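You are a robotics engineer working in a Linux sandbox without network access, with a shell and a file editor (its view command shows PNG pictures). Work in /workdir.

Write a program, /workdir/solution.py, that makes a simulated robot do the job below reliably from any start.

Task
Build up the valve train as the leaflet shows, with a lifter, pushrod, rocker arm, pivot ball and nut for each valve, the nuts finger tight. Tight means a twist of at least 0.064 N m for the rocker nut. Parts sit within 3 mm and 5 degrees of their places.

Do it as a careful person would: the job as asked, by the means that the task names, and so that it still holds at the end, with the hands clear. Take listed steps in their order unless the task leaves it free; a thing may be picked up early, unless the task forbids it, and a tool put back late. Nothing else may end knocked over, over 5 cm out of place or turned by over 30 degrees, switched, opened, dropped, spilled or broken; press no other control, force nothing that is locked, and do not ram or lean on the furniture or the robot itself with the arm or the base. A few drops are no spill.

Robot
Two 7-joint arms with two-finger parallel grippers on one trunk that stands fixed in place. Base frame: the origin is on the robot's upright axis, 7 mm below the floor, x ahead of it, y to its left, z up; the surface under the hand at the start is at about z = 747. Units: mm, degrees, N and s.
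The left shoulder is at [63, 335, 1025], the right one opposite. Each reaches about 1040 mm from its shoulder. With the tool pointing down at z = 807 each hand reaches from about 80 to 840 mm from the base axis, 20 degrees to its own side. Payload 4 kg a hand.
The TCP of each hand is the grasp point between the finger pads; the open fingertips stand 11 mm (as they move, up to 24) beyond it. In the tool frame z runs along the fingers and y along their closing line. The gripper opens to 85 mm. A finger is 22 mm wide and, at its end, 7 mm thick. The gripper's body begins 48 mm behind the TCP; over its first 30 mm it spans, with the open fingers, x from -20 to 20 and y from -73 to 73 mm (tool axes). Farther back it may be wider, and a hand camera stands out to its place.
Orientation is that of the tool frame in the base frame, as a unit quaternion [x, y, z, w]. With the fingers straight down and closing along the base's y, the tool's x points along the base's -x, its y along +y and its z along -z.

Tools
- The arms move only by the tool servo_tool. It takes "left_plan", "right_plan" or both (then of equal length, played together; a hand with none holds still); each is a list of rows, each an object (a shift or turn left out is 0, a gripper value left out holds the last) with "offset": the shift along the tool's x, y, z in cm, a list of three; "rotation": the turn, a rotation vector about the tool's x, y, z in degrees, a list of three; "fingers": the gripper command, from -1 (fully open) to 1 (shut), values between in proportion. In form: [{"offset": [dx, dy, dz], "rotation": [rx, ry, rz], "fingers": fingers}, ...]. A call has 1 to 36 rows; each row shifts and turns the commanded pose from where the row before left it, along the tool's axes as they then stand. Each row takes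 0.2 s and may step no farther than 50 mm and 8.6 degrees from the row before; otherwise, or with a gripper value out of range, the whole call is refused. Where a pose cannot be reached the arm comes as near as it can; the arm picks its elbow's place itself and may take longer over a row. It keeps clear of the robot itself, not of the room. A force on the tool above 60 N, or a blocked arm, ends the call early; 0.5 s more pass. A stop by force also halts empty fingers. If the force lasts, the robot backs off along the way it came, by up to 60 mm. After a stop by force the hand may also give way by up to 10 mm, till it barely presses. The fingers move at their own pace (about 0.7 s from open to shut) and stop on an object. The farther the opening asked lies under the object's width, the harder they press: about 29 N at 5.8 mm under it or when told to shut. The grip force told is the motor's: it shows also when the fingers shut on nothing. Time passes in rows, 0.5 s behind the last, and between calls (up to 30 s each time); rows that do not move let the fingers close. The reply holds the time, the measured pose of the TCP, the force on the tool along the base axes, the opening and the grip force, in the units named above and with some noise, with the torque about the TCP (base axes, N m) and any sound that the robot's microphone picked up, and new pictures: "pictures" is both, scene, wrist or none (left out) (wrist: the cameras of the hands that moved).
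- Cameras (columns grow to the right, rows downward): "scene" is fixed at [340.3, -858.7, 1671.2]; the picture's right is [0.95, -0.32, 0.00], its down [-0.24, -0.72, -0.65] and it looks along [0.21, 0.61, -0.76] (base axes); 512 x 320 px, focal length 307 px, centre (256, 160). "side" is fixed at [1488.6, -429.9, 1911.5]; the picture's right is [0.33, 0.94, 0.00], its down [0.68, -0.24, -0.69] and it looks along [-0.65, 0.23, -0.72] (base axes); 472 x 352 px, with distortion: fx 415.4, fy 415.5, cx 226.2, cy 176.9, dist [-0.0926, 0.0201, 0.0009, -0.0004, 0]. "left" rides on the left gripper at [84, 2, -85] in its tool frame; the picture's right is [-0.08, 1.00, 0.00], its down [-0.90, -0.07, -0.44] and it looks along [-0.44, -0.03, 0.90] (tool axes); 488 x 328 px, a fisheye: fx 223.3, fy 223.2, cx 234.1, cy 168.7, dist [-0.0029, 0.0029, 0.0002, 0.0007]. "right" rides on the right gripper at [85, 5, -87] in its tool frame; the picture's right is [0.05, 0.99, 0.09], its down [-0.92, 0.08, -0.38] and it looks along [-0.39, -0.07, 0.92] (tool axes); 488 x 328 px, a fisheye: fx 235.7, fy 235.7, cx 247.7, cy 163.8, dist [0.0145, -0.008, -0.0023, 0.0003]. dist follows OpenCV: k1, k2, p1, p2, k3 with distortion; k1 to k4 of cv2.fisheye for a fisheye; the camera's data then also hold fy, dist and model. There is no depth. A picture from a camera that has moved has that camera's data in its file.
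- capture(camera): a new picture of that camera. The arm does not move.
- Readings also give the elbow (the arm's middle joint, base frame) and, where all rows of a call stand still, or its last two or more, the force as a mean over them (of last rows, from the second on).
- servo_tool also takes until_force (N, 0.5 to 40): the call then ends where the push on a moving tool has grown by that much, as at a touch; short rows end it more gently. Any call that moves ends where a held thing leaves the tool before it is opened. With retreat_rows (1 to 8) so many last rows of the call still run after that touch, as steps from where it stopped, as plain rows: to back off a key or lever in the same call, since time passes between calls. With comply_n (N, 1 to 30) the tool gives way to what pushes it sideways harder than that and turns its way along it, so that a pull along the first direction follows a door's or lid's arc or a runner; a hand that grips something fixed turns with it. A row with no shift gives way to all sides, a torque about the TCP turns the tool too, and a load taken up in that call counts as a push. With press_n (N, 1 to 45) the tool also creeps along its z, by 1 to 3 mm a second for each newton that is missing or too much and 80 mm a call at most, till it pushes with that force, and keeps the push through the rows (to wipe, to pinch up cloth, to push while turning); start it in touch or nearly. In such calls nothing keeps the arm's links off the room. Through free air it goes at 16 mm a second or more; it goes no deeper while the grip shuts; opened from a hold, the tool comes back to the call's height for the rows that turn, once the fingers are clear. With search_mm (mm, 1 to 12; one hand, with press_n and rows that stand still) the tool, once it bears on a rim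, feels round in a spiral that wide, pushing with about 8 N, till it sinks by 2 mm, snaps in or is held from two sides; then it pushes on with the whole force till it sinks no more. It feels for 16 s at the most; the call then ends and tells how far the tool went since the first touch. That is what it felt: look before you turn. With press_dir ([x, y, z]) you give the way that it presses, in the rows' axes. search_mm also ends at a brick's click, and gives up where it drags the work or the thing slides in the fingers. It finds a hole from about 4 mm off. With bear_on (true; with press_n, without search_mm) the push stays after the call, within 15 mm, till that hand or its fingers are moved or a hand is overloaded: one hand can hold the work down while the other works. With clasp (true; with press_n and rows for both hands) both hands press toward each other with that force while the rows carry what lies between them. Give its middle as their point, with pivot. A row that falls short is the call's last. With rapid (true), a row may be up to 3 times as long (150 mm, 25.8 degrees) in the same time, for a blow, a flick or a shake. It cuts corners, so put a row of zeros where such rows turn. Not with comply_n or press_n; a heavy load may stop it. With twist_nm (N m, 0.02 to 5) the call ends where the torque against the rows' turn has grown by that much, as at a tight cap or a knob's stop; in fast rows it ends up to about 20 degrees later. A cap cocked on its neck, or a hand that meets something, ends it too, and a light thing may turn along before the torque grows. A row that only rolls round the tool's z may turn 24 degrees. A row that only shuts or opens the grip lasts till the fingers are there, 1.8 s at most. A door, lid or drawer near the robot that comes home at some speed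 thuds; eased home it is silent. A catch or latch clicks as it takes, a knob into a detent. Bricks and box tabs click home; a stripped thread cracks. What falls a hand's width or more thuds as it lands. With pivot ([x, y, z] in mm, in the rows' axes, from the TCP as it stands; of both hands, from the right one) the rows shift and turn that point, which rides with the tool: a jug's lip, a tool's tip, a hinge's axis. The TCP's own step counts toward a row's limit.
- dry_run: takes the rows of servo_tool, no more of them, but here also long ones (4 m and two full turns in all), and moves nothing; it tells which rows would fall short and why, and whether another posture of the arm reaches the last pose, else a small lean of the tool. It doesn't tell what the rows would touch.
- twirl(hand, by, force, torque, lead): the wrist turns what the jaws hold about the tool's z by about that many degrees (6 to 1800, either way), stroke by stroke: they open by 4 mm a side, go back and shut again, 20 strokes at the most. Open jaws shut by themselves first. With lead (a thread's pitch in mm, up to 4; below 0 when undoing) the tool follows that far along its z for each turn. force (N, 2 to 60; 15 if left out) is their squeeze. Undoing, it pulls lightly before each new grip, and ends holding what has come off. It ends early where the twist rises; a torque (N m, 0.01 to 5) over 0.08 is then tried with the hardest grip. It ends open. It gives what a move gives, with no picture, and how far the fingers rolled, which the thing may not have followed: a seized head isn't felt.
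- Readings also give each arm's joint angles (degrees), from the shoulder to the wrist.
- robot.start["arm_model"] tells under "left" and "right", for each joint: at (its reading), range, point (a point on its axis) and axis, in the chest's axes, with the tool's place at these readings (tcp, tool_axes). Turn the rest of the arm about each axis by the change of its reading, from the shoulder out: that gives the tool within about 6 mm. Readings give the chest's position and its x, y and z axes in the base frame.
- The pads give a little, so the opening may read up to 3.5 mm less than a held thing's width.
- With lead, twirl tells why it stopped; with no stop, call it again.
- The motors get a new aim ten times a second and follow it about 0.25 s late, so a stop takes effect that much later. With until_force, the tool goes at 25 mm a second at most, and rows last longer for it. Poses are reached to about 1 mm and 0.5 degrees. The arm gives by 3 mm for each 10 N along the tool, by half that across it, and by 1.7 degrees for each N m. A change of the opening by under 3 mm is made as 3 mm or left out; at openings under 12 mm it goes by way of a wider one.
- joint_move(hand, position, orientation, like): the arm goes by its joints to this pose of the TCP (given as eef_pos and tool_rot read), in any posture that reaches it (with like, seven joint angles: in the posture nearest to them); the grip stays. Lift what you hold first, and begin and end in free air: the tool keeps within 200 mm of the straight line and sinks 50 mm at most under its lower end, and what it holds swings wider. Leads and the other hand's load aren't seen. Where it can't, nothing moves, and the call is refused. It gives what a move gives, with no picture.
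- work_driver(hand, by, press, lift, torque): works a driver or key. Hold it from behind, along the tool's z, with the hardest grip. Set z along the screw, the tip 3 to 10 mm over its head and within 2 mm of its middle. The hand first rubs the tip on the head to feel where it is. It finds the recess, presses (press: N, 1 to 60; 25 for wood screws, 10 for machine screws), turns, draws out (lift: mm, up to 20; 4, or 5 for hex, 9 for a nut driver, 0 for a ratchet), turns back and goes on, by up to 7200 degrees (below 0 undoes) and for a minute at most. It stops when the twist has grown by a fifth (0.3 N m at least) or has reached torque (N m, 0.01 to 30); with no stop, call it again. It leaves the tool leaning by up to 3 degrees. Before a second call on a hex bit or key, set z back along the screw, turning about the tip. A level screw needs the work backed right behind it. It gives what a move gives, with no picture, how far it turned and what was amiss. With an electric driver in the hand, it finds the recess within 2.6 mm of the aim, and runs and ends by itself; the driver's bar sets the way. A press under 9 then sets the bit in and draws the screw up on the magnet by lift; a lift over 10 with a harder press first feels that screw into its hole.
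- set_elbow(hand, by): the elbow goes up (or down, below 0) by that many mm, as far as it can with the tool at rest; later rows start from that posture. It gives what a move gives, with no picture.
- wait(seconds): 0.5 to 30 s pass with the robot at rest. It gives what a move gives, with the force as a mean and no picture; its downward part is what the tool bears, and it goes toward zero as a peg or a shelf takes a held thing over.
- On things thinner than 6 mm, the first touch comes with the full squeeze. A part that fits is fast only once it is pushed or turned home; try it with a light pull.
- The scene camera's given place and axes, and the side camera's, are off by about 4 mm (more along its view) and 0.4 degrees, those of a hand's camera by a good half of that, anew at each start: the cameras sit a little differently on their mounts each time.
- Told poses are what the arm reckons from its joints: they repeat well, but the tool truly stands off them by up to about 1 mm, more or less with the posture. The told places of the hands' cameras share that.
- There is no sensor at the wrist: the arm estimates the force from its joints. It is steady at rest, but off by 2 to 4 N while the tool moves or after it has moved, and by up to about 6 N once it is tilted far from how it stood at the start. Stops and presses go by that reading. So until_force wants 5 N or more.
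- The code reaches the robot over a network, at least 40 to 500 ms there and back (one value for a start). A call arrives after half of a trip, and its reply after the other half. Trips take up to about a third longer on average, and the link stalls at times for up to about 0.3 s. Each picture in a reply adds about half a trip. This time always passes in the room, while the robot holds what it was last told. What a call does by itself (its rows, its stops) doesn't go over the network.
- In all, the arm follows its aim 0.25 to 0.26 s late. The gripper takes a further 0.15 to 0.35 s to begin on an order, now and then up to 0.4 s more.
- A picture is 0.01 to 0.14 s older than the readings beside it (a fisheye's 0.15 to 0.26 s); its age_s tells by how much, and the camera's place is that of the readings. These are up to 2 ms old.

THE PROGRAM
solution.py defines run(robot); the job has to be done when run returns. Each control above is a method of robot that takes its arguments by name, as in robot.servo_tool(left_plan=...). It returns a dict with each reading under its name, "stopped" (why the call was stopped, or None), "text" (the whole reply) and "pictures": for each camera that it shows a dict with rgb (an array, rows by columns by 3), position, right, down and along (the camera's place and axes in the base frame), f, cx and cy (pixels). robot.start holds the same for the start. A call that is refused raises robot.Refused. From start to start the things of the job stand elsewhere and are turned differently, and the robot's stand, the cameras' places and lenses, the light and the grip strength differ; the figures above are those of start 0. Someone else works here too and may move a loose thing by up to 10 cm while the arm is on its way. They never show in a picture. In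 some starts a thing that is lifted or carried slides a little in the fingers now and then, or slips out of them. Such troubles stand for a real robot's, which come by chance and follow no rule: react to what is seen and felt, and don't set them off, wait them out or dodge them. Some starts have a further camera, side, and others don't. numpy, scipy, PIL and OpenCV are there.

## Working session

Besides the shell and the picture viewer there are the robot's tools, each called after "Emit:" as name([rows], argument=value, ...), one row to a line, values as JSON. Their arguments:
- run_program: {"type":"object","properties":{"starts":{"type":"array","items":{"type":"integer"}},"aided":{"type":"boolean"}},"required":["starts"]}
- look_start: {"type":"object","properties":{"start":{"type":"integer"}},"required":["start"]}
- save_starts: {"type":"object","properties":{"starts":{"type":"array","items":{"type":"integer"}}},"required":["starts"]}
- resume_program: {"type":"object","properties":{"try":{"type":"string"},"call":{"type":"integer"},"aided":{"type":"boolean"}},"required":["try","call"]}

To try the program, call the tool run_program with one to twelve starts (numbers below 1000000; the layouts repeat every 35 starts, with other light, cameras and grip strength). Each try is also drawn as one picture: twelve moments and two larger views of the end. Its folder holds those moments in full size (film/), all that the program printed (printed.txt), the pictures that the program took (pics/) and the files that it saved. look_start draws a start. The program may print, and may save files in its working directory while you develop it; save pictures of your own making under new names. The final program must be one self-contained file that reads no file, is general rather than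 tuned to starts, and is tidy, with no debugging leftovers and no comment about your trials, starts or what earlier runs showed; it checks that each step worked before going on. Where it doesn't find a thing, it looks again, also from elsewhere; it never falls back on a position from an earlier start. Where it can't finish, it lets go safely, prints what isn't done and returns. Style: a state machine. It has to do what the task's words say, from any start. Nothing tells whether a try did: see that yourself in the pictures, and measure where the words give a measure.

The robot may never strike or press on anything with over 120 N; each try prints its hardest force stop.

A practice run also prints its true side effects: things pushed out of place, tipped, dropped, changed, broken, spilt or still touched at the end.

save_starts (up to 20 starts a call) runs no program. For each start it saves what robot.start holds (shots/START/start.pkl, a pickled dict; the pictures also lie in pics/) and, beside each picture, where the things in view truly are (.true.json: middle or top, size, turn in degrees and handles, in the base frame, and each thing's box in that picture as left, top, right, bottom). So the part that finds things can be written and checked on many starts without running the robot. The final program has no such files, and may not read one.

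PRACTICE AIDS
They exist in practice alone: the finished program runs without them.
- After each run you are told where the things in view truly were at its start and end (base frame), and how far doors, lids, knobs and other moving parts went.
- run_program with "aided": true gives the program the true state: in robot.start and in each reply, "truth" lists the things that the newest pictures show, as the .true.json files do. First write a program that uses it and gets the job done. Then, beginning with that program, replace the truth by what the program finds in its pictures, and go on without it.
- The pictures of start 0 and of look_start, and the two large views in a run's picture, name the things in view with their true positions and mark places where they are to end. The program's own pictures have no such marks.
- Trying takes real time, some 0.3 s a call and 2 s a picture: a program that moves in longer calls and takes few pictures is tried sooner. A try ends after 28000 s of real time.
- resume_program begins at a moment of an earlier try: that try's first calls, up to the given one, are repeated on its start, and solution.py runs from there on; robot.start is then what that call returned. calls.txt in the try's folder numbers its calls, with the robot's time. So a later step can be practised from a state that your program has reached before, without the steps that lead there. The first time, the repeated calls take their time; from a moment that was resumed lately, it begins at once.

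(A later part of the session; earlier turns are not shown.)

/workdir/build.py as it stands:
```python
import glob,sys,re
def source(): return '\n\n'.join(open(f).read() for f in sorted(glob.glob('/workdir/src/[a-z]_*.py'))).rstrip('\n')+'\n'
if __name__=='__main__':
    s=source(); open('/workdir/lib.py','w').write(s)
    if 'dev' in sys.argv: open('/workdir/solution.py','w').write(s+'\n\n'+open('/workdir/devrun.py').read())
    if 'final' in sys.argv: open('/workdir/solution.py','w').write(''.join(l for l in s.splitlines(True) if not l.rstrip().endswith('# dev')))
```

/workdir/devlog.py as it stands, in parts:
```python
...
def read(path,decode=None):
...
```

```bash
cd /workdir && cat src/c_vision.py; cat sh.py; cat dv.py | head -80
```

```text
# ---------------------------------------------------------------------------- pictures


def ramp(values, none, full):
    return np.clip((values - none) / (full - none), 0, 1)


class Mount:
    """How a camera truly sits against its told place, in its own axes, and how it sees the table's colour."""

    def __init__(self):
        self.error, self.offset = np.zeros(6), np.eye(4)
        self.wood = None

    def correct(self, error):
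        self.error, self.offset = error, shift(error[:3]) @ turn(error[3:])


class View:
    """A picture with its camera."""

    def __init__(self, picture, mount, tool=None):
        self.rgb = np.asarray(picture["rgb"], np.float32)
        self.picture, self.mount, self.tool = picture, mount, tool
        self.told = frame(picture["position"], picture["down"], picture["along"])
        self.focal = float(picture["f"]), float(picture.get("fy", picture["f"]))
        self.centre = float(picture["cx"]) - 0.5, float(picture["cy"]) - 0.5
        self.fisheye = picture.get("model") == "fisheye"
        self.distortion = [float(k) for k in picture.get("dist", ())][:4 if self.fisheye else 2]
        rows, columns = np.indices(self.rgb.shape[:2])
        off_axis = np.hypot(columns - self.centre[0], rows - self.centre[1]) / self.focal[0]
        self.lit = (off_axis < (1.06 if self.fisheye else np.inf)).astype(np.uint8)
        self.clear = self.lit.copy()
        self.screens = []

    @property
    def pose(self):
        return self.told @ self.mount.offset

    @property
    def eye(self):
        return self.pose[:3, 3]

    def halved(self):
        """The same view with half the resolution."""
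        picture = {name: value / 2 if name in ("f", "fy", "cx", "cy") else value for name, value in self.picture.items()}
        picture["rgb"] = cv2.resize(self.rgb, None, fx=0.5, fy=0.5, interpolation=cv2.INTER_AREA)
        view = View(picture, self.mount, self.tool)
        view.clear, view.screens = self.clear[::2, ::2].copy(), self.screens
        return view

    def lens(self, points):
        """The pixels of points given in the camera's frame."""
        x, y, z = points[..., 0], points[..., 1], points[..., 2]
        radius = np.sqrt(x * x + y * y) + 1e-9
        ideal = np.arctan2(radius, z)
        if not self.fisheye:
            ideal = np.tan(np.minimum(ideal, 1.0))
        square, bend = ideal * ideal, 0
        for coefficient in self.distortion[::-1]:
            bend = (bend + coefficient) * square
        stretch = ideal * (1 + bend) / radius
        return np.stack([x * stretch * self.focal[0] + self.centre[0], y * stretch * self.focal[1] + self.centre[1]], -1)

    def project(self, points, offsets=None):
        """The pixels of points; with offsets, a row of them for each offset."""
        pose = self.pose
        points = (points - pose[:3, 3]) @ pose[:3, :3]
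        if offsets is not None:
            points = np.float32(points.T)[:, None] + np.float32((offsets @ pose[:3, :3]).T)[:, :, None]
            points = np.moveaxis(points, 0, -1)
        return self.lens(points)

    def unscreened(self, points):
        """Whether no known thing stands between each point and the camera."""
        free, eye = np.ones(len(points), bool), self.eye
        for shape, pose in self.screens if len(points) else ():
            ends = apply(inverse(pose), np.vstack([points, eye]))
            if (ends.min(0) < shape.high).all() and (ends.max(0) > shape.low).all():
                free &= ~shape.hides(ends[:-1], ends[-1])
        return free

    def sample(self, pixels, image=None, fingers_too=False):
        """The image's values at these pixels, and whether the pixels show the room."""
        image = self.rgb if image is None else image
        shape, count = pixels.shape[:-1], pixels.size // 2
        places = np.zeros((count // 128 + 1, 128, 2), np.float32)
        places.reshape(-1)[:pixels.size] = pixels.ravel()
        values = cv2.remap(image, places, None, cv2.INTER_LINEAR, borderMode=cv2.BORDER_REPLICATE)
        clear = cv2.remap(self.lit if fingers_too else self.clear, places, None, cv2.INTER_NEAREST)
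        values = values.reshape(-1, *image.shape[2:])[:count]
        return values.reshape(shape + image.shape[2:]), clear.ravel()[:count].reshape(shape) > 0

    def tones(self):
        """For each pixel, on a log scale: its redness, its yellowness and its brightness."""
        red, green, blue = cv2.split(np.log(cv2.GaussianBlur(self.rgb, (0, 0), 0.6) + 10))
        return cv2.merge([red - green, green - blue, np.maximum(np.maximum(red, green), blue)])

    def grounds(self):
        """Which pixels have the colour of the table, and which that of a tray."""
        (redness, yellowness, brightness), usual = cv2.split(self.tones), self.mount.wood
        wood = (np.abs(redness - usual[0]) < 0.12) & (yellowness > 0.6 * usual[1]) & (brightness > usual[2] - 0.8)
        tray = (redness < -0.3) & (yellowness < -0.15)
        return cv2.morphologyEx(np.dstack([wood, tray]).astype(np.float32), cv2.MORPH_OPEN, np.ones((3, 3)))

    def finishes(self):
        """How much each pixel looks like black oxide, like steel and like yellow zinc, from 0 to 1."""
        (redness, yellowness, brightness), usual = cv2.split(self.tones), self.mount.wood
        darkness = np.float32(usual[2]) - brightness
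        black = ramp(darkness, 0.6, 1.4)
        steel = ramp(np.hypot(redness - 0.05, yellowness - 0.05), 0.45, 0.15) * ramp(darkness, 1.2, 0.7)
        zinc = ramp(np.abs(redness - 0.15), 0.4, 0.2) * ramp(yellowness, 0.2, 0.5) * ramp(darkness, 1.6, 1.1)
        return cv2.merge([black, steel, zinc])

    def grain(self):
        """The direction across the edge at each pixel, its angle doubled; near unit length at a clear edge."""
        shade = np.log(cv2.GaussianBlur(self.rgb, (0, 0), 0.7) + 25)
        shade = 2 * shade - shade.mean(2, keepdims=True)
        du, dv = (cv2.Scharr(shade, -1, *order, scale=1 / 32) for order in ((1, 0), (0, 1)))
        uu, uv, vv = (du * du).mean(2), (du * dv).mean(2), (dv * dv).mean(2)
        return cv2.merge([uu - vv, 2 * uv]) / (uu + vv + 0.04 ** 2)[..., None]

    def bustle(self):
        """How much edges of unlike direction meet about each pixel."""
        strength = cv2.GaussianBlur(np.linalg.norm(self.grain, axis=2), (0, 0), 4)
        return strength - np.linalg.norm(cv2.GaussianBlur(self.grain, (0, 0), 4), axis=2)


def match_edges(view, shape, placing, reach):
    """Looks for the shape's edges within so many pixels of where they should show.

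    Gives the miss of each in pixels, its weight, and how it depends on the placing's entries.
    """
    points, tangents = shape.outline(inverse(placing)[:3, 3])
    if not len(points):
        return np.zeros(0), np.zeros(0), np.zeros((0, 12))
    seen = apply(placing, points)
    pixels = view.lens(seen)
    slopes = (view.lens(seen[:, None] + 0.1 * np.eye(3)) - pixels[:, None]) / 0.1
    along = unit(np.einsum("nij,ni->nj", slopes, tangents @ placing[:3, :3].T))
    across = along[:, ::-1] * (1, -1)
    steps = np.arange(-reach - 1.5, reach + 1.6, 0.5)
    strip = pixels[:, None] + steps[:, None] * across[:, None]
    strips = np.stack([strip + side * along[:, None] for side in (-1, 0, 1)], 1)
    colours, clear = view.sample(strips, fingers_too=shape is OPEN_PADS)
    profile = colours.mean(1)
    contrast = np.linalg.norm(profile[:, 4:] + profile[:, 3:-1] - profile[:, 1:-3] - profile[:, :-4], axis=2)
    steps = steps[2:-2]
    before, here, after = contrast[:, :-2], contrast[:, 1:-1], contrast[:, 2:]
    merit = here * (here >= before) * (here > after) * np.exp(-(steps[1:-1] / reach) ** 2)
    pick = np.arange(len(points)), merit.argmax(1)
    before, here, after = before[pick], here[pick], after[pick]
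    miss = steps[1:-1][pick[1]] + np.clip(0.25 * (before - after) / (before - 2 * here + after - 1e-6), -0.3, 0.3)
    shown = clear.all((1, 2)) & view.unscreened(apply(view.pose, seen))
    weight = shown * (merit[pick] > 0) * here ** 2 / (here ** 2 + 40 ** 2)
    pull = np.einsum("nij,nj->ni", slopes, across)
    terms = pull[:, :, None] * np.column_stack([points, np.ones(len(points))])[:, None]
    return miss, weight, terms.reshape(-1, 12)


def align(sights, values, leeway, reaches, expected=0.0):
    """Adjusts values until the shapes lie on the edges in the pictures.

    sights(values) lists (view, shape, the shape's pose in that camera's frame); leeway is how
    far each value may be expected to stray.
    """
    values, leeway = np.array(values, float), np.array(leeway, float)
    for reach in reaches:
        current = sights(values)
        probes = [sights(values + 1e-3 * step) for step in np.eye(len(values))]
        stiffness, push = np.diag(leeway ** -2.0), (expected - values) / leeway ** 2
        rows, misses, weights = [], [], []
        for i, (view, shape, placing) in enumerate(current):
            miss, weight, terms = match_edges(view, shape, placing, reach)
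            rates = np.array([(probe[i][2] - placing)[:3].ravel() / 1e-3 for probe in probes])
            rows.append(terms @ rates.T)
            misses.append(miss)
            weights.append(weight)
        rows, misses, weights = np.vstack(rows), np.concatenate(misses), np.concatenate(weights)
        step = np.zeros(len(values))
        for tolerance in (1.0, 0.5, 0.3, 0.3):
            trust = weights / (1 + ((misses - rows @ step) / (tolerance * reach)) ** 2) ** 2
            step = np.linalg.solve(stiffness + rows.T @ (rows * trust[:, None]), push + rows.T @ (trust * misses))
        values += step
    return values


def spot_engine(views, table_z):
    """The rough pose of the engine: where its colours fit the pictures best."""
    points, colours = engine_colours()
    usual = np.log(colours + 20.0)

    def scores(pose, offsets):
        total = np.zeros(len(offsets))
        for view in views:
            shown = ~ENGINE.hides(points, apply(inverse(pose), view.pose[:3, 3]))
            found, clear = view.sample(view.project(apply(pose, points[shown]) + offsets[:, None]))
            share = clear[..., None] / (clear.sum(1)[:, None, None] + 1e-6)
            a, b = (c - (c * share).sum(1, keepdims=True) for c in (np.log(found + 20), usual[shown][None]))
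            a, b = (c - 0.6 * c.mean(2, keepdims=True) for c in (a, b))
            spread = np.sqrt((a * a * share).sum((1, 2)) * (b * b * share).sum((1, 2))) + 0.01
            total += clear.mean(1) * (a * b * share).sum((1, 2)) / spread
        return total

    def best(poses, offsets):
        rated = [(scores(pose, offsets), pose) for pose in poses]
        values, pose = max(rated, key=lambda pair: pair[0].max())
        return shift(offsets[values.argmax()]) @ pose, values.max()

    cells = [shift(x, y, table_z) @ turn(yaw * Z)
             for x in range(350, 851, 150) for y in range(-600, 601, 150) for yaw in range(-45, 46, 15)]
    pose, _ = best(cells, box(range(-60, 66, 25), range(-60, 66, 25), (0,)))
    close = [pose @ turn(yaw * Z) @ scaled(scale) for yaw in range(-12, 13, 3) for scale in (0.93, 1, 1.07)]
    return best(close, box(range(-20, 21, 5), range(-20, 21, 5), (-10, 0, 10)))


def mask_fingers(view, gap):
    """Marks the pixels that the hand's own fingers cover."""
    placing, view.clear = inverse(view.pose) @ view.tool, view.lit.copy()
    for part in (*finger_links(gap), PALM):
        hull = part[:, None, :3] + (part[:, None, 3:] + 0.5) * box((-1, 1), (-1, 1), (-1, 1))
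        pixels = view.lens(apply(placing, hull.reshape(-1, 3)))
        cv2.fillConvexPoly(view.clear, cv2.convexHull(pixels.round().astype(np.int32)), 0)


def spot_pads(views):
    """Roughly how a hand camera is shifted, from where its open fingers show."""
    light = box((11,), (-46.4, 46.4), range(-24, 7, 3))
    dark = np.vstack([box((-7, 0, 7), (-42.5, 42.5), range(-22, 8, 5)), box((11,), (-47, -45, 45, 47), (-31,))])
    shifts = box(range(-9, 10), range(-9, 10), range(-12, 13, 2))
    score = 0
    for view in views:
        placing, shade = inverse(view.told) @ view.tool, np.log(view.rgb.mean(2) + 10)
        a, b = (view.sample(view.lens(apply(placing, p) - shifts[:, None]), shade)[0] for p in (light, dark))
        score = score + a.mean(1) - b.mean(1) - 2 * a.std(1) - 2 * b.std(1)
    return np.concatenate([shifts[score.argmax()], np.zeros(3)])


def calibrate(views, engine, reaches):
    """Fits the engine's pose and scale together with the mounts of the hand cameras."""
    mounts = list(dict.fromkeys(view.mount for view in views))

    def place(values):
        for i, mount in enumerate(mounts):
            mount.correct(values[5 + 6 * i:11 + 6 * i])
        return shift(values[:3]) @ engine @ turn(values[3] * Z) @ scaled(1 + values[4] / 100)

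    def sights(values):
        pose = place(values)
        cameras = [(view, inverse(view.pose)) for view in views]
        return ([(view, ENGINE, camera @ pose) for view, camera in cameras]
                + [(view, OPEN_PADS, camera @ view.tool) for view, camera in cameras])

    values = np.concatenate([np.zeros(5), *(mount.error for mount in mounts)])
    return place(align(sights, values, [30, 30, 30, 10, 10] + len(mounts) * [3, 3, 4, 0.3, 0.3, 0.3], reaches))


def agreement(views, shape, pose):
    """The share of the shape's edges in view that lie on edges in the pictures."""
    matches = [match_edges(view, shape, inverse(view.pose) @ pose, 2) for view in views]
    hits = sum(weight @ (np.abs(miss) < 0.8) for miss, weight, _ in matches)
    return hits / (sum(np.count_nonzero(weight) for _, weight, _ in matches) + 1)
"""sh.py run:start[,..] tagregex [kindregex] [n0-n1] [size] [cols] : crops of logged shots"""
from dv import *
import re
a=sys.argv[1:]+[None]*6; ims=[]; size=int(a[4] or 200); lo,hi=map(int,(a[3] or '0-9999').split('-'))
for x in a[0].split(','):
    for r in records(rp(x)):
        if 'pic' in r and re.search(a[1],r['tag']) and re.search(a[2] or '',KINDS[r['part'][0]].name) and lo<=r['n']<=hi:
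            v=view_of(r); p=unpk(r['part']); mm=(p.kind.shape.high.max()*1.1+22)*float(os.environ.get('Z',1))
            items=[] if os.environ.get('RAW') else [(p.kind.shape,p.pose)]+([(ENGINE,r['engine'],(0,0,255))] if r['engine'] is not None else [])
            ims.append(label(draw(v,items,centre=p.centre,half=int(mm*230/np.linalg.norm(v.eye-p.centre)),size=size),'%s %s %d'%(x.split(':')[1],r['tag'][:6],r['n'])))
cv2.imwrite('v/a.png',mont(ims,int(a[5] or min(len(ims),1600//size)))); print(len(ims))
"""dev helpers"""
import pickle,glob,json,time,sys,os
import build; open('/workdir/lib.py','w').write(build.source()+open('/workdir/devrun.py').read())
from lib import *
import lib
from mont import mont
np.set_printoptions(precision=2,suppress=True,linewidth=190)
def start(i): return pickle.load(open(f'/workdir/shots/{i}/start.pkl','rb'))
def draw(view,items,s=2,g=.7,centre=None,half=None,size=None):
    im=view.rgb[...,::-1]; o=np.zeros(2)
    im=im*(0.6+0.4*view.clear[...,None]).astype(np.float32)
    if centre is not None:
        c=np.round(view.project(np.array(centre,float))); o=c-half; s=size/(2*half)
        im=cv2.warpAffine(im,np.array([[1,0,-o[0]],[0,1,-o[1]]]),(2*half,2*half))
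    im=cv2.resize(im,None,fx=s,fy=s,interpolation=cv2.INTER_CUBIC); im=(255*(np.clip(im,0,255)/255.)**g).astype(np.uint8).copy()
    for k,it in enumerate(items):
        shape,pose=it[:2]; col=it[2] if len(it)>2 else (0,255,0)
        p=shape.outline(apply(inverse(pose),view.pose[:3,3]))[0] if hasattr(shape,'outline') else shape
        for uv in view.project(apply(pose,p)):
            q=(uv-o+.5)*s-.5
            if np.abs(q).max()<1e4: cv2.circle(im,(int(round(q[0])),int(round(q[1]))),1,col,-1)
    return im
def label(im,t): cv2.putText(im,str(t),(3,14),0,.45,(0,0,0),3); cv2.putText(im,str(t),(3,14),0,.45,(0,255,255),1); return im
def truth(i):
    seen={}
    for f in glob.glob(f'/workdir/shots/{i}/pics/*.true.json'):
        d=json.load(open(f)); d=d if isinstance(d,list) else d.get('things',d)
        for t in d: seen[(t['name'],tuple(t['centre']))]=t
    return list(seen.values())
import devlog
def tool_pose(d,h):
    T=shift(d[h+'_eef_pos']);T[:3,:3]=Rotation.from_quat(d[h+'_tool_rot']).as_matrix();return T
def load_views(path,n=None):
    L=devlog.read(path+'/log.pkl'); M={h:Mount() for h in('left','right')}; V=[]; last={}
    for i,(name,a,r,_) in enumerate(L):
        last.update(r)
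        for h,p in r.get('pictures',{}).items():
            if h in M and (n is None or len(V)<n):
                v=View(p,M[h],tool_pose(last,h)); v.side=h; v.call=i; v.gap=last[h+'_finger_gap']
                if i==0: M[h].correct(spot_pads([v]))
                mask_fingers(v,round(v.gap)); V.append(v)
    return L,M,V
SURV={int(p.split('start')[1]):p for p in sorted(glob.glob('/workdir/runs/01[2-5]_start*'))}
def survey(i):
    """calibrated survey views and engine"""
    f=f'/workdir/cache/s{i}.pkl'
    if not os.path.exists(f):
        L,M,V=load_views(SURV[i],18)
        E,sc=spot_engine(V[:2]+[View(L[0][2]['pictures']['scene'],Mount())],740)
        for h in M: M[h].correct(spot_pads([v for v in V if v.side==h]))
        for v in V: v.clear=v.lit.copy(); mask_fingers(v,85)
        E=calibrate(V,E,(10,8,6,4,3,2,2,1.5))
        pickle.dump((E,{h:M[h].error for h in M}),open(f,'wb'))
    E,err=pickle.load(open(f,'rb')); L,M,V=load_views(SURV[i],18)
    for h in M: M[h].correct(err[h])
    for v in V: v.clear=v.lit.copy(); mask_fingers(v,85)
    return V,E
def scene(i):
    V,E=survey(i); tb=Table(V,E)
    for v in V: v.screens=tb.screens
    return V,tb
def nearest_truth(T,p):
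    c=[t for t in T if p.kind.name in t['name']]
    if not c: return None,99
    t=min(c,key=lambda t:np.linalg.norm(p.centre-t['centre'])); return t,np.linalg.norm(p.centre-t['centre'])
def crop(V,p,size=128,k=0,mm=None,over=True,g=.8):
    vs=best_views(V,p.core+5*Z,k+1) or V; v=vs[-1]; mm=mm or p.kind.shape.high.max()*1.2+14
    return draw(v,[(p.kind.shape,p.pose)]*over,centre=p.centre,half=int(mm*230/np.linalg.norm(v.eye-p.centre)),size=size,g=g)
class FakeRobot:
    def __init__(s,d): s.start=d
def bench_of(i):
    V,tb=scene(i); b=Bench(tb.engine); b.table=tb
    P=[settled(tb,Part(KINDS[k],p,s)) for k,p,s in pickle.load(open(f'/workdir/cache/p{i}.pkl','rb'))]
    b.loose=[p for k in KINDS for p in [q for q in P if q.kind is k][:4] if p.score>.48]
    link=Link(FakeRobot(start(i))); return V,b,[Arm(link,s) for s in('left','right')]
def rp(x): return glob.glob('/workdir/runs/%03d_start%d'%tuple(map(int,x.split(':'))))[0]
def view_of(r):
    m=Mount(); m.correct(r['err']); m.wood=r['wood']; v=View(dict(r['pic'],rgb=cv2.imdecode(r['pic']['rgb'],1)),m,r['tool']); v.clear=cv2.imdecode(r['clear'],0); return v
```

```bash
cd /workdir && for s in 4 25 12 7; do echo == $s; grep -n -E "^[A-Z_]+:|Error|Not done|swing refused" runs/017_start$s/out.txt | cut -c1-260; done
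```

```text
== 4
89:FIT: the pushrod's foot missed the lifter's cup
144:PICK: the fingers stand 0 mm apart on a part 8 mm wide
157:Not done: 1 x pushrod
158:Not done: 4 x rocker arm
159:Not done: 4 x pivot ball
160:Not done: 4 x nut
== 25
75:FIT: the pushrod's foot missed the lifter's cup
93:FIT: the pushrod's foot missed the lifter's cup
154:Not done: 2 x pushrod
155:Not done: 4 x rocker arm
156:Not done: 4 x pivot ball
157:Not done: 4 x nut
== 12
204:PICK: the fingers stand 0 mm apart on a part 19 mm wide
228:PICK: the fingers met something above the pivot ball
252:PICK: the left hand fell short: None
254:RECOVER: the left hand fell short: stopped in row 4 (left hand): the held thing left the tool; the commanded pose is now the measured one
264:PICK: the fingers stand 0 mm apart on a part 21 mm wide
266:RECOVER: the right hand fell short: None
270:Not done: 1 x pivot ball
271:Not done: 4 x nut
== 7
73: 184  454  30      swing refused [684.9 175.1 986.2] [440.1 153.2 997.7] [ 33.2  52.6  -2.3  44.7  23.5  54.1 139.4] [ 57.8  29.7   0.   80.8 -15.7  49.6  39.5]
193:PICK: the pivot ball is no longer where it was
290:FIT: the right hand fell short: None
299:PICK: the fingers met something above the nut
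308:PICK: the fingers met something above the nut
317:PICK: the fingers met something above the nut
326:PICK: the fingers met something above the nut
330:Not done: 3 x nut
```

```bash
cd /workdir && sed -n 55,160p runs/017_start4/out.txt | cut -c1-170
```

```text
 152  414  25  FIT
 156  430  26      in hand [-1.2  0.   0. ] [-1.2  0.  -0.1] 0.79
 156  430  26      engine offset [0.4 0.1 0. ]
 156  430  26      over seat
 158  435  26      lowered [ 0.2 -0.1 17.4] [ 1.8 -0.3 -2.2]
 162  443  26      seated
 162  443  26  CHOOSE
 162  443  26  INSPECT
 170  461  26      inspect pushrod [476.6 325.9 828.3] [(array([-0.8, -1.3, -0. ]), 1.03)]
 170  461  26      plan l c1 p+0 r-0 w8 o15 v1
 170  461  26  PICK
 175  475  26      hover [-2.3  0.6 -0. ] 1.08
 177  478  26      touch 124.4 0.0
 179  481  26      gap 8.1 of 8.1 [ 0.9 -0.2 -0.2]
 180  483  26  FIT
 185  496  26      in hand [1.2 0.  1.5] [1.2 0.  1.4] 0.88
 185  496  26      engine offset [0.4 0.4 0.2]
 185  496  26      over seat
 187  503  27      foot True [ 0.4 -0.3 -0.8] [ 0.4 -0.8  1.1]
 188  505  27      leaned [ 0.  -0.8  0.8]
 191  510  27      seated
 191  510  27  CHOOSE
 191  510  27  INSPECT
 199  528  27      inspect pushrod [471.9 273.8 828.3] [(array([-0.9, -0.1, -0. ]), 0.84)]
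 199  528  27      plan l c3 p-0 r-0 w8 o15 v0
 199  528  27  PICK
 204  541  27      hover [-1.6  0.4  0. ] 0.99
 206  545  27      touch 124.5 0.0
 208  548  27      gap 8.1 of 8.1 [0.9 0.1 1. ]
 209  550  27  FIT
 214  563  27      in hand [0.6 1.5 1. ] [0.8 1.5 1. ] 0.94
 214  563  27      engine offset [0.3 0.2 0.4]
 214  563  27      over seat
 216  570  27      foot False [-0.5 -0.7 -2.9] [ 0.3 -0.4  3.2]
FIT: the pushrod's foot missed the lifter's cup
 216  570  27  RECOVER
 217  571  27  SET_DOWN
 224  590  28  INSPECT
 230  609  28      inspect pushrod [284.9  89.9 774.3] []
 230  609  29  CHOOSE
 230  609  29  INSPECT
 237  626  29      inspect pushrod [464.1 171.  828.3] [(array([-0.3, -0.1, -0. ]), 1.04)]
 237  626  29      plan l c3 p+0 r-0 w8 o15 v2
 237  626  29  PICK
 241  637  29      hover [-1.6  0.6 -0. ] 1.03
 243  641  29      touch 124.4 0.0
 245  644  29      gap 8.1 of 8.1 [-0.3 -1.6  0.6]
 246  646  29  FIT
 251  659  29      in hand [3.  0.  0.5] [ 2.6 -0.   0.4] 0.76
 251  659  29      engine offset [0.1 0.3 0.2]
 251  659  29      over seat
 253  666  29      foot True [ 0.5  0.  -1. ] [ 0.4 -0.8 -0.4]
 254  668  29      leaned [-2.  -2.5 -0.3]
 257  673  29      seated
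 257  673  29  CHOOSE
 257  673  29  INSPECT
 265  690  30      inspect pushrod [468.6 221.7 828.3] [(array([-0.9,  0.7, -0. ]), 0.92)]
 265  690  30      plan l c3 p-0 r-0 w8 o15 v0
 265  690  30  PICK
 270  704  30      hover [-1.6  0.5 -0. ] 1.08
 272  708  30      touch 124.5 0.0
 274  711  30      gap 8.1 of 8.1 [ 0.8 -0.3 -0.1]
 275  712  30  FIT
 280  726  30      in hand [ 1.2 -1.5  2. ] [ 1.8 -1.5  2.1] 0.94
 280  726  30      engine offset [0.1 0.3 0.3]
 280  726  30      over seat
 282  732  30      foot True [ 0.6 -0.3 -0.7] [ 1.1 -1.1  0.8]
 283  735  30      leaned [ 0.3 -1.6 -0.1]
 286  740  30      seated
 286  740  30  CHOOSE
 286  740  30  INSPECT
 295  760  31      inspect pushrod [ 797.1 -546.1  821.6] []
 295  760  31  CHOOSE
 295  760  31  INSPECT
 300  774  32      inspect pushrod [ 377.2 -171.6  754.9] []
 300  774  32  CHOOSE
 300  774  32  INSPECT
 306  788  35      inspect pushrod [ 444.9 -178.7  760. ] [(array([ 5.2, -1.3,  3. ]), 0.46)]
 306  788  36  CHOOSE
 306  788  36  SURVEY
 373  972  51      found [('nut', 0.56), ('pus', 0.39), ('piv', 0.37), ('pus', 0.33)] 15
 373  972  51  CHOOSE
 373  972  51  INSPECT
 383 1011  51      inspect pushrod [ 379.  -171.9  759.4] [(array([ 0.1, -0.1,  1.8]), 0.61)]
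 383 1011  52      plan r c50 p+25 r0 w8 o15 v3
 383 1011  52  PICK
 387 1032  52      hover [ 0.9  0.4 -0. ] 0.64
 389 1036  52      touch 7.3 0.0
 391 1039  52      gap 0.0 of 8.1 [ 0.1 -0.1 -0.4]
PICK: the fingers stand 0 mm apart on a part 8 mm wide
 391 1039  52  RECOVER
 392 1040  52  CHOOSE
 392 1040  52  INSPECT
 397 1051  52      inspect pushrod [ 795.2 -544.2  818.2] []
 397 1051  53  CHOOSE
 397 1051  53  INSPECT
 403 1067  53      inspect pushrod [ 374.8 -236.2  746.2] []
 403 1067  54  CHOOSE
 403 1067  54  SURVEY
 471 1244  68      found [('piv', 0.38), ('piv', 0.38)] 14
 471 1244  68  CHOOSE
 471 1244  68  FINISH
Not done: 1 x pushrod
Not done: 4 x rocker arm
Not done: 4 x pivot ball
Not done: 4 x nut
```

```bash
cd /workdir && sed -n 60,100p runs/017_start25/out.txt | cut -c1-170; echo; sed -n 183,332p runs/017_start7/out.txt | cut -c1-190
```

```text
 157  468  31      lowered [-0.1  0.1  3.7] [ 1.6 -1.1 -1.1]
 160  472  31      seated
 160  472  31  CHOOSE
 160  472  31  INSPECT
 169  492  31      inspect pushrod [468.7 243.1 819.8] [(array([ 0.5, -0.3, -0. ]), 1.04)]
 169  492  31      plan l c2 p-10 r-0 w8 o16 v0
 169  492  31  PICK
 173  505  31      hover [-1.1  0.6  0. ] 1.05
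 175  509  31      touch 116.6 0.0
 178  513  31      gap 7.7 of 7.7 [ 0.6 -1.4 -1.3]
 179  515  31  FIT
 184  528  32      in hand [-0.  3.  0.] [-0.2  3.  -0.1] 0.89
 184  528  32      engine offset [-0.7  0.   0.1]
 184  528  32      over seat
 186  534  32      foot False [ 0.3 -0.5 -4. ] [0.2 0.7 1.7]
FIT: the pushrod's foot missed the lifter's cup
 186  534  32  RECOVER
 187  535  32  SET_DOWN
 195  564  32  INSPECT
 199  571  32      inspect pushrod [518.9 510.  760.3] []
 199  571  33  CHOOSE
 199  571  33  INSPECT
 204  583  34      inspect pushrod [506.3 386.  819.8] [(array([-1.4, -0.4,  0. ]), 0.99)]
 204  583  34      plan l c2 p-10 r-0 w8 o16 v0
 204  583  34  PICK
 209  598  34      hover [ 0.6 -0.  -0. ] 0.95
 211  601  34      touch 116.5 0.0
 213  604  34      gap 7.7 of 7.7 [ 0.  -0.4 -0.8]
 214  606  34  FIT
 219  619  34      in hand [ 5.4  1.5 -2. ] [ 5.2  1.5 -2.2] 1.02
 219  619  34      engine offset [-0.5  0.1  0.2]
 219  619  34      over seat
 221  625  34      foot False [ 0.6 -0.1 -3. ] [-1.  -0.5  1.3]
FIT: the pushrod's foot missed the lifter's cup
 221  625  34  RECOVER
 222  627  34  SET_DOWN
 230  655  35  INSPECT
 234  662  35      inspect pushrod [518.6 481.7 763.7] []
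 234  662  36  CHOOSE
 234  662  36  INSPECT
 241  678  36      inspect pushrod [481.1 290.6 819.8] [(array([-0.1,  0.4, -0. ]), 1.09)]

 450  993  50      engine offset [-0.1  0.2  0.1]
 450  993  50      over seat
 452 1001  50      lowered [0.4 0.2 3.6] [ 0.6 -0.4  1.3]
 455 1005  51      seated
 455 1005  51  CHOOSE
 455 1005  51  INSPECT
 462 1017  51      inspect pivot ball [ 655.1 -465.1  765.9] [(array([ 0.1, -0.2,  0. ]), 1.21)]
 462 1017  51      plan r c1 p-0 r0 w21 o16 v0
 462 1017  51  PICK
 465 1021  51      hover [-0.1 -0.1  0. ] 0.00
PICK: the pivot ball is no longer where it was
 465 1021  51  RECOVER
 466 1022  51  CHOOSE
 466 1022  51  INSPECT
 470 1028  51      inspect pivot ball [ 655.2 -465.2  765.9] []
 470 1028  52  CHOOSE
 470 1028  52  INSPECT
 474 1034  52      inspect pivot ball [ 620.3 -418.   765.9] [(array([-0.2,  0.4, -0. ]), 1.23)]
 474 1034  52      plan r c1 p-0 r0 w21 o16 v0
 474 1034  52  PICK
 477 1038  52      hover [-0.2  0.3 -0. ] 1.16
 481 1045  52      touch 2.8 -0.0
 483 1048  52      gap 20.4 of 20.5 [-0.2  0.2 -0.2]
 484 1049  52  FIT
 488 1057  53      in hand [0.6 0.  0. ] [-0.1 -0.   0. ] 0.88
 488 1057  53      engine offset [ 0.  -0.3 -0.2]
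 488 1057  53      over seat
 489 1060  53      lowered [ 0.3 -0.1 -0.2] [-0.9  0.6 -0.1]
 492 1064  53      seated
 492 1064  53  CHOOSE
 492 1064  53  INSPECT
 499 1080  53      inspect pivot ball [ 463.6 -411.1  765.9] [(array([ 0.4, -0.2, -0. ]), 1.2)]
 499 1080  53      plan r c1 p-0 r-0 w21 o16 v1
 499 1080  53  PICK
 503 1093  53      hover [-0.7 -0.   0. ] 0.99
 508 1101  53      touch 2.8 0.1
 510 1103  53      gap 19.9 of 20.5 [-0.3 -0.4 -1.3]
 511 1104  53  FIT
 516 1114  53      in hand [ 1.2 -1.5  0. ] [ 0.8 -1.5  0. ] 1.01
 516 1114  53      engine offset [ 0.2 -0.3 -0.1]
 516 1114  53      over seat
 518 1119  53      lowered [ 0.  -0.2  0.2] [-0.4 -0.4  0.5]
 521 1123  53      seated
 521 1123  53  CHOOSE
 521 1123  53  INSPECT
 527 1146  54      inspect pivot ball [ 401.9 -283.5  755.4] [(array([-0.1,  0.2,  0. ]), 1.17)]
 527 1146  54      plan r c2 p-15 r-0 w21 o16 v2
 527 1146  54  PICK
 531 1158  54      hover [-0.5 -0.6  0. ] 1.01
 536 1164  54      touch -0.2 -0.1
 537 1166  54      gap 20.4 of 20.5 [ 1.9 -1.  -0.1]
 538 1167  54  FIT
 543 1177  54      in hand [ 3.6 -3.  -2. ] [ 3.8 -3.  -2. ] 0.84
 543 1177  54      engine offset [0.  0.2 0.1]
 543 1177  54      over seat
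 545 1181  54      lowered [ 0.   0.5 13.2] [ 0.6 -0.3  1.1]
 546 1188  54      searched [-3.7  1.7 -2.7] [ 0.4 -0.1  3. ]  it sank and bears again, or is held fro
 549 1192  54      seated
 549 1192  54  CHOOSE
 549 1192  54  INSPECT
 556 1213  55      inspect pivot ball [ 477.1 -154.5  755.4] [(array([-0.5,  0.4, -0. ]), 1.18)]
 556 1213  55      plan r c1 p+0 r-0 w21 o16 v3
 556 1213  55  PICK
 560 1228  55      hover [ 0.3 -0.4 -0. ] 1.12
 564 1235  55      touch 2.8 0.1
 566 1237  55      gap 20.4 of 20.5 [-0.1  0.   0.1]
 567 1238  55  FIT
 572 1250  55      in hand [ 1.2 -1.5  0. ] [ 0.4 -1.5  0. ] 0.96
 572 1250  55      engine offset [0.2 0.  0.2]
 572 1250  55      over seat
 574 1255  55      lowered [ 0.5  0.2 -0.7] [-0.1 -2.4  0.7]
 577 1259  55      seated
 577 1259  55  CHOOSE
 577 1259  55  INSPECT
 584 1276  57      inspect nut [ 531.8 -418.2  768.6] [(array([-0.1, -0.2, -0. ]), 1.19)]
 584 1276  57      plan r c28 p-30 r-0 w20 o16 v2
 584 1276  57  PICK
 588 1290  58      hover [ 0.7 -0.4  0. ] 1.22
 592 1296  58      touch -0.0 -0.1
 594 1299  58      gap 19.6 of 19.7 [ 1.1 -0.1  4.1]
 595 1300  58  FIT
 600 1314  58      in hand [0.6 0.  6. ] [ 0.8 -0.   5.9] 0.89
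 600 1314  58      engine offset [ 0.3  0.1 -0. ]
 600 1314  58      over seat
 602 1319  58      lowered [-0.9 -0.1  5.9] [ 1.4 -1.2  3.3]
 612 1337  58      engine offset [ 0.3 -0.1 -0.1]
 612 1337  58      over nut
 616 1400  58      twirl 720.0 [-0.5 -0.3 -2.3] [18.3 42.5  2.1 49.1 -1.9 88.4 11.7] None
 617 1458  58      twirl 1440.0 [-0.5  0.  -4.8] [18.6 42.2  2.2 50.2 -2.5 87.4 12.1] None
 618 1516  58      twirl 2160.0 [-0.2  0.  -7.8] [18.9 42.1  1.9 51.  -2.7 86.5 13.1] None
 619 1543  58      twirl 2359.0 [-0.2  0.3 -9. ] [ 16.2  42.1   8.2  51.5  -6.7  85.9 -15. ] the twist at the wrist rose to the torque asked for
 621 1545  58      seated
 621 1545  58  CHOOSE
 621 1545  58  INSPECT
 629 1563  59      inspect nut [ 383.6 -353.7  758.1] [(array([-0.1, -0.1, -0. ]), 1.51)]
 629 1563  59      plan r c29 p-35 r-0 w20 o16 v3
 629 1563  59  PICK
 634 1577  59      hover [-0.4 -0.7  0. ] 1.44
 638 1583  59      touch 0.0 -0.1
 639 1585  59      gap 19.6 of 19.7 [1.7 0.1 1.7]
 640 1586  59  FIT
 645 1597  60      in hand [1.2 0.  4. ] [ 1.4 -0.   3.9] 0.99
 645 1597  60      engine offset [ 0.   0.4 -0. ]
 645 1597  60      over seat
 647 1602  60      lowered [-0.  -0.2  6.3] [ 1.4 -1.3  2.8]
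 648 1606  60      searched [-0.  -0.1  6.2] [ 1.3 -0.7  2.9]  it sank and bears again, or is held fro
 649 1624  60      searched [-0.5 -1.1  5.4] [-3.2 -0.3 10.6] 
FIT: the right hand fell short: None
 653 1630  60  RECOVER
 654 1631  60  CHOOSE
 654 1631  60  INSPECT
 665 1660  61      inspect nut [ 452.2 -342.9  758.1] [(array([-0.2, -0.1, -0. ]), 1.35)]
 665 1660  62      plan l c42 p+15 r-0 w20 o16 v0
 665 1660  62  PICK
 668 1665  62      hover [ 0.4  0.2 -0. ] 1.55
 673 1672  62      touch -0.2 -5.3
PICK: the fingers met something above the nut
 673 1672  62  RECOVER
 674 1673  62  CHOOSE
 674 1673  62  INSPECT
 680 1686  63      inspect nut [ 452.  -342.9  758.1] [(array([ 0.1, -0. , -0. ]), 1.33)]
 680 1686  64      plan l c45 p+20 r0 w20 o16 v0
 680 1686  64  PICK
 683 1691  64      hover [ 0.2  0.1 -0. ] 1.56
 688 1699  64      touch -0.2 -4.0
PICK: the fingers met something above the nut
 688 1699  64  RECOVER
 689 1700  64  CHOOSE
 689 1700  64  INSPECT
 695 1713  65      inspect nut [ 452.1 -343.   758.1] [(array([-0.1,  0.2,  0. ]), 1.34)]
 695 1713  66      plan l c42 p+15 r-0 w20 o16 v0
 695 1713  66  PICK
 698 1718  66      hover [ 0.6 -0.1 -0. ] 1.54
 703 1725  66      touch -0.2 -5.3
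PICK: the fingers met something above the nut
 703 1725  66  RECOVER
 704 1727  66  CHOOSE
 704 1727  66  INSPECT
 710 1740  67      inspect nut [ 451.9 -342.8  758.1] [(array([ 0.1, -0.3,  0. ]), 1.3)]
 710 1740  68      plan l c45 p+20 r0 w20 o16 v0
 710 1740  68  PICK
 713 1745  68      hover [ 0.2  0.6 -0. ] 1.56
 718 1753  68      touch -0.2 -3.3
PICK: the fingers met something above the nut
 718 1753  68  RECOVER
 719 1754  68  CHOOSE
 719 1754  68  FINISH
Not done: 3 x nut
```

```bash
cd /workdir && sed -n 195,272p runs/017_start12/out.txt | cut -c1-190; cat > cl.py <<'E'
"""cl.py run:start n0-n1 : the calls"""
import sys,glob,devlog,numpy as np
np.set_printoptions(precision=1,suppress=True,linewidth=200)
p=glob.glob('/workdir/runs/%03d_start%d'%tuple(map(int,sys.argv[1].split(':'))))[0]
L=devlog.read(p+'/log.pkl',0); last={}
for rng in sys.argv[2:]:
  lo,hi=map(int,rng.split('-'))
  for i,(name,a,r,_) in enumerate(L):
    if lo<=i<=hi:
        h=a.get('hand') or a.get('camera') or ('left' if 'left_plan' in a else 'right'); rows=a.get(h+'_plan',[])
        o={k:(round(v,1) if isinstance(v,float) else v) for k,v in a.items() if k not in(h+'_plan','hand','position','orientation','like','press_dir')}
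        g=lambda k:np.array(r.get(h+'_'+k,0))
        print(i,'%.0f'%r.get('time_s',0),name[:5],h[0],len(rows),np.sum([x['offset'] for x in rows],0)*10 if rows else '',*('%s=%s'%(k[:5],v) for k,v in o.items()),'|',g('eef_pos'),'F',g('contact_force'),'g',g('finger_gap'),*( ['J',g('joint angles').round().astype(int)] if len(sys.argv[1])and __import__('os').environ.get('J') else []),str(r.get('stopped') or '')[:int(__import__('os').environ.get('W',50))])
E
python cl.py 17:7 646-653 668-674
```

```text
 424 1034  46      seated
 424 1034  46  CHOOSE
 424 1034  46  INSPECT
 431 1052  47      inspect pivot ball [ 503.8 -583.2  757.9] [(array([-0.4, -0. , -0. ]), 1.23)]
 431 1052  47      plan r c2 p+0 r0 w19 o15 v1
 431 1052  47  PICK
 434 1057  47      hover [-0.1 -0.3 -0. ] 0.68
 438 1065  47      touch 2.6 0.7
 440 1068  47      gap 0.0 of 19.3 [-1.   1.4  0. ]
PICK: the fingers stand 0 mm apart on a part 19 mm wide
 440 1068  47  RECOVER
 441 1069  47  CHOOSE
 441 1069  47  INSPECT
 448 1085  48      inspect pivot ball [ 391.9 -243.5  748. ] [(array([-0.7,  0.6,  0. ]), 1.18)]
 448 1085  48      plan r c3 p-15 r-0 w19 o15 v1
 448 1085  48  PICK
 452 1099  48      hover [ 0.1 -0.1 -0. ] 0.98
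 456 1106  48      touch -0.3 0.7
 458 1109  48      gap 19.1 of 19.3 [-2.7  2.8  3.9]
 459 1110  48  FIT
 464 1122  49      in hand [ 1.2 -1.5 -4. ] [ 1.4 -1.5 -3.9] 1.03
 464 1122  49      engine offset [-0.3  0.  -0.4]
 464 1122  49      over seat
 466 1126  49      lowered [-0.3  0.1 11.4] [-0.5  1.8  0.9]
 467 1132  49      searched [ 2.3 -0.3 -3.1] [-0.7  0.9  1.9]  it sank and bears again, or is held fro
 470 1136  49      seated
 470 1136  49  CHOOSE
 470 1136  49  INSPECT
 476 1152  49      inspect pivot ball [ 430.6 -630.3  757.9] [(array([-0.1, -0.2, -0. ]), 0.9)]
 476 1152  49      plan r c2 p+0 r0 w19 o15 v2
 476 1152  49  PICK
 480 1162  49      hover [-0.1  0.1 -0. ] 0.96
 485 1170  49      touch 2.6 -4.4
PICK: the fingers met something above the pivot ball
 485 1170  49  RECOVER
 486 1172  49  CHOOSE
 486 1172  49  INSPECT
 491 1185  50      inspect pivot ball [ 430.5 -630.5  757.9] [(array([0.4, 0.2, 0. ]), 0.93)]
 491 1185  50      plan r c2 p+0 r-0 w19 o15 v2
 491 1185  50  PICK
 495 1202  50      hover [-0.7 -0.5  0. ] 0.93
 499 1210  50      touch 2.6 0.7
 501 1213  50      gap 18.9 of 19.3 [-1.4  2.5  0.4]
 502 1214  50  FIT
 507 1226  50      in hand [0.6 0.  0. ] [-0.2 -0.  -0. ] 0.88
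 507 1226  50      engine offset [-0.3  0.1 -0.2]
 507 1226  50      over seat
 508 1230  50      lowered [ 0.2  0.4 -0.4] [-1.3 -0.7  0.3]
 511 1234  50      seated
 511 1234  50  CHOOSE
 511 1234  50  INSPECT
 518 1251  51      inspect pivot ball [ 461.6 -233.1  753.9] [(array([-0.4,  1. , -7.8]), 0.95)]
 518 1251  56      plan l c40 p+12 r-12 w21 o15 vNone
 518 1251  56  PICK
 526 1278  56      hover [-0.2 -0.1  0. ] 0.81
 530 1285  56      touch -0.0 0.3
 531 1287  56      gap 23.7 of 21.1 [-7.8  2.6  4.5]
PICK: the left hand fell short: None
 532 1288  56  RECOVER
RECOVER: the left hand fell short: stopped in row 4 (left hand): the held thing left the tool; the commanded pose is now the measured one
 533 1290  56  RECOVER
 534 1291  56  CHOOSE
 534 1291  56  INSPECT
 545 1321  57      inspect pivot ball [ 464.5 -497.6  753.2] [(array([-0.4, -0.5, -6.3]), 0.96)]
 545 1321  60      plan r c46 p+12 r-12 w21 o15 vNone
 545 1321  60  PICK
 550 1340  60      hover [0.1 0.  0. ] 0.78
 555 1348  60      touch -5.8 0.8
 558 1352  60      gap 0.0 of 21.1 [-11.3   0.6  19.7]
PICK: the fingers stand 0 mm apart on a part 21 mm wide
 558 1352  60  RECOVER
RECOVER: the right hand fell short: None
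 559 1354  60  RECOVER
 560 1355  60  CHOOSE
 560 1355  60  FINISH
Not done: 1 x pivot ball
Not done: 4 x nut
646 1598 servo r 2 [-0.2 -0.9 -0.3] | [ 615.6  -76.5 1020.8] F [-0.6  0.1  1.5] g 19.6 
647 1602 servo r 15 [-17.4   0.6  13.5] until=5.0 | [ 615.1  -77.3 1005.1] F [ 1.4 -1.3  2.8] g 19.6 stopped in row 14 (right hand): the force on the t
648 1606 servo r 3 [0 0 0] press=7 searc=3 | [ 615.1  -77.2 1005. ] F [ 1.3 -0.7  2.9] g 19.6 stopped in row 3 (right hand): it sank and bears a
649 1624 servo r 3 [0 0 0] press=7 searc=5 | [ 614.6  -78.2 1004.2] F [-3.2 -0.3 10.6] g 19.6 
650 1625 servo r 4 [-4.2  0.   3.3] until=8 | [ 614.5  -78.2 1004.1] F [-4.7 -1.  17.2] g 19.6 
651 1626 servo r 4 [-4.2  0.   3.2] until=8 | [ 614.5  -78.2 1003.8] F [-6.1 -1.6 23.2] g 19.6 
652 1629 servo r 2 [0 0 0] | [ 614.5  -78.1 1003.8] F [ 0.  -0.4  1.9] g 29.5 
653 1630 servo r 3 [ 24.   -0.1 -18. ] | [ 617.   -79.7 1018. ] F [-0.4  0.1  1.6] g 29.5 
668 1665 servo l 2 [0 0 0] pictu=wrist | [ 430.  -329.4  821.4] F [-0.3  0.6 -2.7] g 36.0 
669 1666 servo l 1 [ 0.8 -0.9  8.6] | [ 433.4 -329.9  813.4] F [-0.2 -0.5 -1.8] g 36.0 
670 1668 servo l 7 [-0.5  0.5 32.6] until=8 | [ 439.1 -334.4  780.9] F [-1.7 -0.3 -0.2] g 36.0 
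671 1669 servo l 2 [ 1.  -0.2  3.8] | [ 440.7 -336.5  780.4] F [-2.9  1.9  3.5] g 36.0 
672 1670 servo l 2 [-1.3 -1.1  2.7] | [ 440.5 -336.3  780.2] F [-2.4  0.5  3.7] g 36.0 
673 1672 servo l 10 [-2.7 -1.1  9.1] until=5.0 | [ 439.7 -338.   780. ] F [-0.6 -0.2  0.3] g 36.0 stopped in row 7 (left hand): the force on the too
674 1673 servo l 3 [ -0.  -0. -25.] | [ 434.6 -334.6  802.9] F [-0.4 -0.4 -2.7] g 36.0 
```

```bash
cd /workdir && J=1 python cl.py 17:7 667-673 | cut -c1-220; J=1 python cl.py 17:12 437-440 483-485 529-533| cut -c1-220; python - <<'E'
import devlog
L=devlog.read('runs/017_start7/log.pkl',0)
print(L[672][2].get('text','')[:900])
E
python sh.py 17:12 'inspect|hover' ball 425-560 200 7
```

```text
667 1664 servo l 6 [18.6 21.3 30.6] | [ 430.3 -329.6  822. ] F [-0.2  1.3 -2.3] g 36.0 J [ 65  66   3  39   6  63 -33] 
668 1665 servo l 2 [0 0 0] pictu=wrist | [ 430.  -329.4  821.4] F [-0.3  0.6 -2.7] g 36.0 J [ 65  66   3  39   6  63 -33] 
669 1666 servo l 1 [ 0.8 -0.9  8.6] | [ 433.4 -329.9  813.4] F [-0.2 -0.5 -1.8] g 36.0 J [ 64  66   3  39   6  62 -33] 
670 1668 servo l 7 [-0.5  0.5 32.6] until=8 | [ 439.1 -334.4  780.9] F [-1.7 -0.3 -0.2] g 36.0 J [ 64  69   3  38   6  60 -33] 
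671 1669 servo l 2 [ 1.  -0.2  3.8] | [ 440.7 -336.5  780.4] F [-2.9  1.9  3.5] g 36.0 J [ 64  70   3  35   6  62 -32] 
672 1670 servo l 2 [-1.3 -1.1  2.7] | [ 440.5 -336.3  780.2] F [-2.4  0.5  3.7] g 36.0 J [ 64  70   3  37   6  60 -33] 
673 1672 servo l 10 [-2.7 -1.1  9.1] until=5.0 | [ 439.7 -338.   780. ] F [-0.6 -0.2  0.3] g 36.0 J [ 64  70   3  37   6  60 -33] stopped in row 7 (left hand): the force on the too
437 1062 servo r 2 [-0.3  0.4  3.6] | [ 503.1 -583.1  781.6] F [-1.7  1.2  0.7] g 35.2 J [-38  46 -13  92  14  44 -77] 
438 1065 servo r 10 [ 0.4 -0.3  9.9] until=5.0 | [ 503.7 -583.3  775. ] F [-2.3  0.4  0.9] g 34.7 J [-38  47 -13  92  14  43 -78] stopped in row 10 (right hand): the force on the t
439 1066 servo r 2 [ 0.2  0.3 -2.6] | [ 503.5 -583.6  777.6] F [-1.1  1.2 -1.2] g 35.2 J [-38  46 -13  92  14  43 -78] 
440 1068 servo r 2 [0 0 0] | [ 503.6 -583.6  777.7] F [-1.   1.4  0. ] g 0.0 J [-37  46 -12  92  14  43 -78] 
483 1167 servo r 2 [-0.5 -0.1  5. ] | [ 430.9 -630.9  782.2] F [-1.2 -1.5  3.1] g 35.2 J [-39  42   1 100  -1  38  -2] 
484 1168 servo r 2 [-0.6 -0.   0.9] | [ 430.5 -630.3  781.5] F [-1.   0.5  3.1] g 35.6 J [-39  42   1 100  -1  38  -1] 
485 1170 servo r 10 [0.1 0.2 9.8] until=5.0 | [ 430.1 -629.2  780.1] F [-0.4 -0.4 -0.8] g 34.7 J [-39  42   1 100  -1  38  -1] stopped in row 5 (right hand): the force on the to
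529 1283 servo l 2 [ 0.7 -0.5  4. ] | [ 457.2 -232.   773.2] F [ 0.  -2.3  2.2] g 36.8 J [59 63  0 54 13 58 22] 
530 1285 servo l 7 [0.3 2.  6.7] until=5.0 | [ 456.4 -232.4  769.9] F [-0.1 -1.1  2.5] g 36.8 J [59 63  0 54 13 58 22] stopped in row 7 (left hand): the force on the too
531 1287 servo l 2 [0 0 0] | [ 450.8 -233.1  770.9] F [-7.8  2.6  4.5] g 23.7 J [60 63  0 55 13 58 22] 
532 1288 servo l 2 [-0.6 -7.7 -7.5] | [ 448.  -233.4  772.5] F [-16.1   2.2  -1.6] g 16.8 J [59 63 -1 53 12 60 23] 
533 1290 servo l 5 [ -0.2  -4.7 -24.5] | [ 463.3 -230.8  797. ] F [-0.9 -1.7  1.2] g 0.0 J [58 62 -1 52 12 61 23] stopped in row 4 (left hand): the held thing left 
time_s: 1670.2
left_eef_pos: [440.5, -336.3, 780.2]
left_tool_rot: [0.952, -0.278, 0.126, 0.038]
left_contact_force: [-2.4, 0.5, 3.7]
left_moment: [-0.18, -0.07, -0.15]
left_finger_gap: 36.0
left_grip_force: 0.5
left_joint angles: [63.9, 69.9, 2.8, 36.6, 5.6, 60.5, -33.0]
left_elbow: [238.9, -23.1, 1169.0]
right_eef_pos: [237.9, -710.1, 1149.8]
right_tool_rot: [0.844, -0.537, -0.001, 0.0]
right_contact_force: [0.2, -0.6, -0.4]
right_moment: [0.34, 0.18, -0.2]
right_finger_gap: 29.5
right_grip_force: 0.2
right_joint angles: [-62.1, 14.7, 4.2, 70.3, -1.0, 95.2, 1.2]
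right_elbow: [105.0, -426.8, 1432.0]
left joints allow a turn about the tool's z of: [220.0, -150.0]
chest position: [-0.2, 0.2, 1024.7]
chest axes: [[1.0, 0.0, 0.0001], [0.0, 1.0, -0.0001], [-0.0001, 0.0001, 1.0]]
18
```

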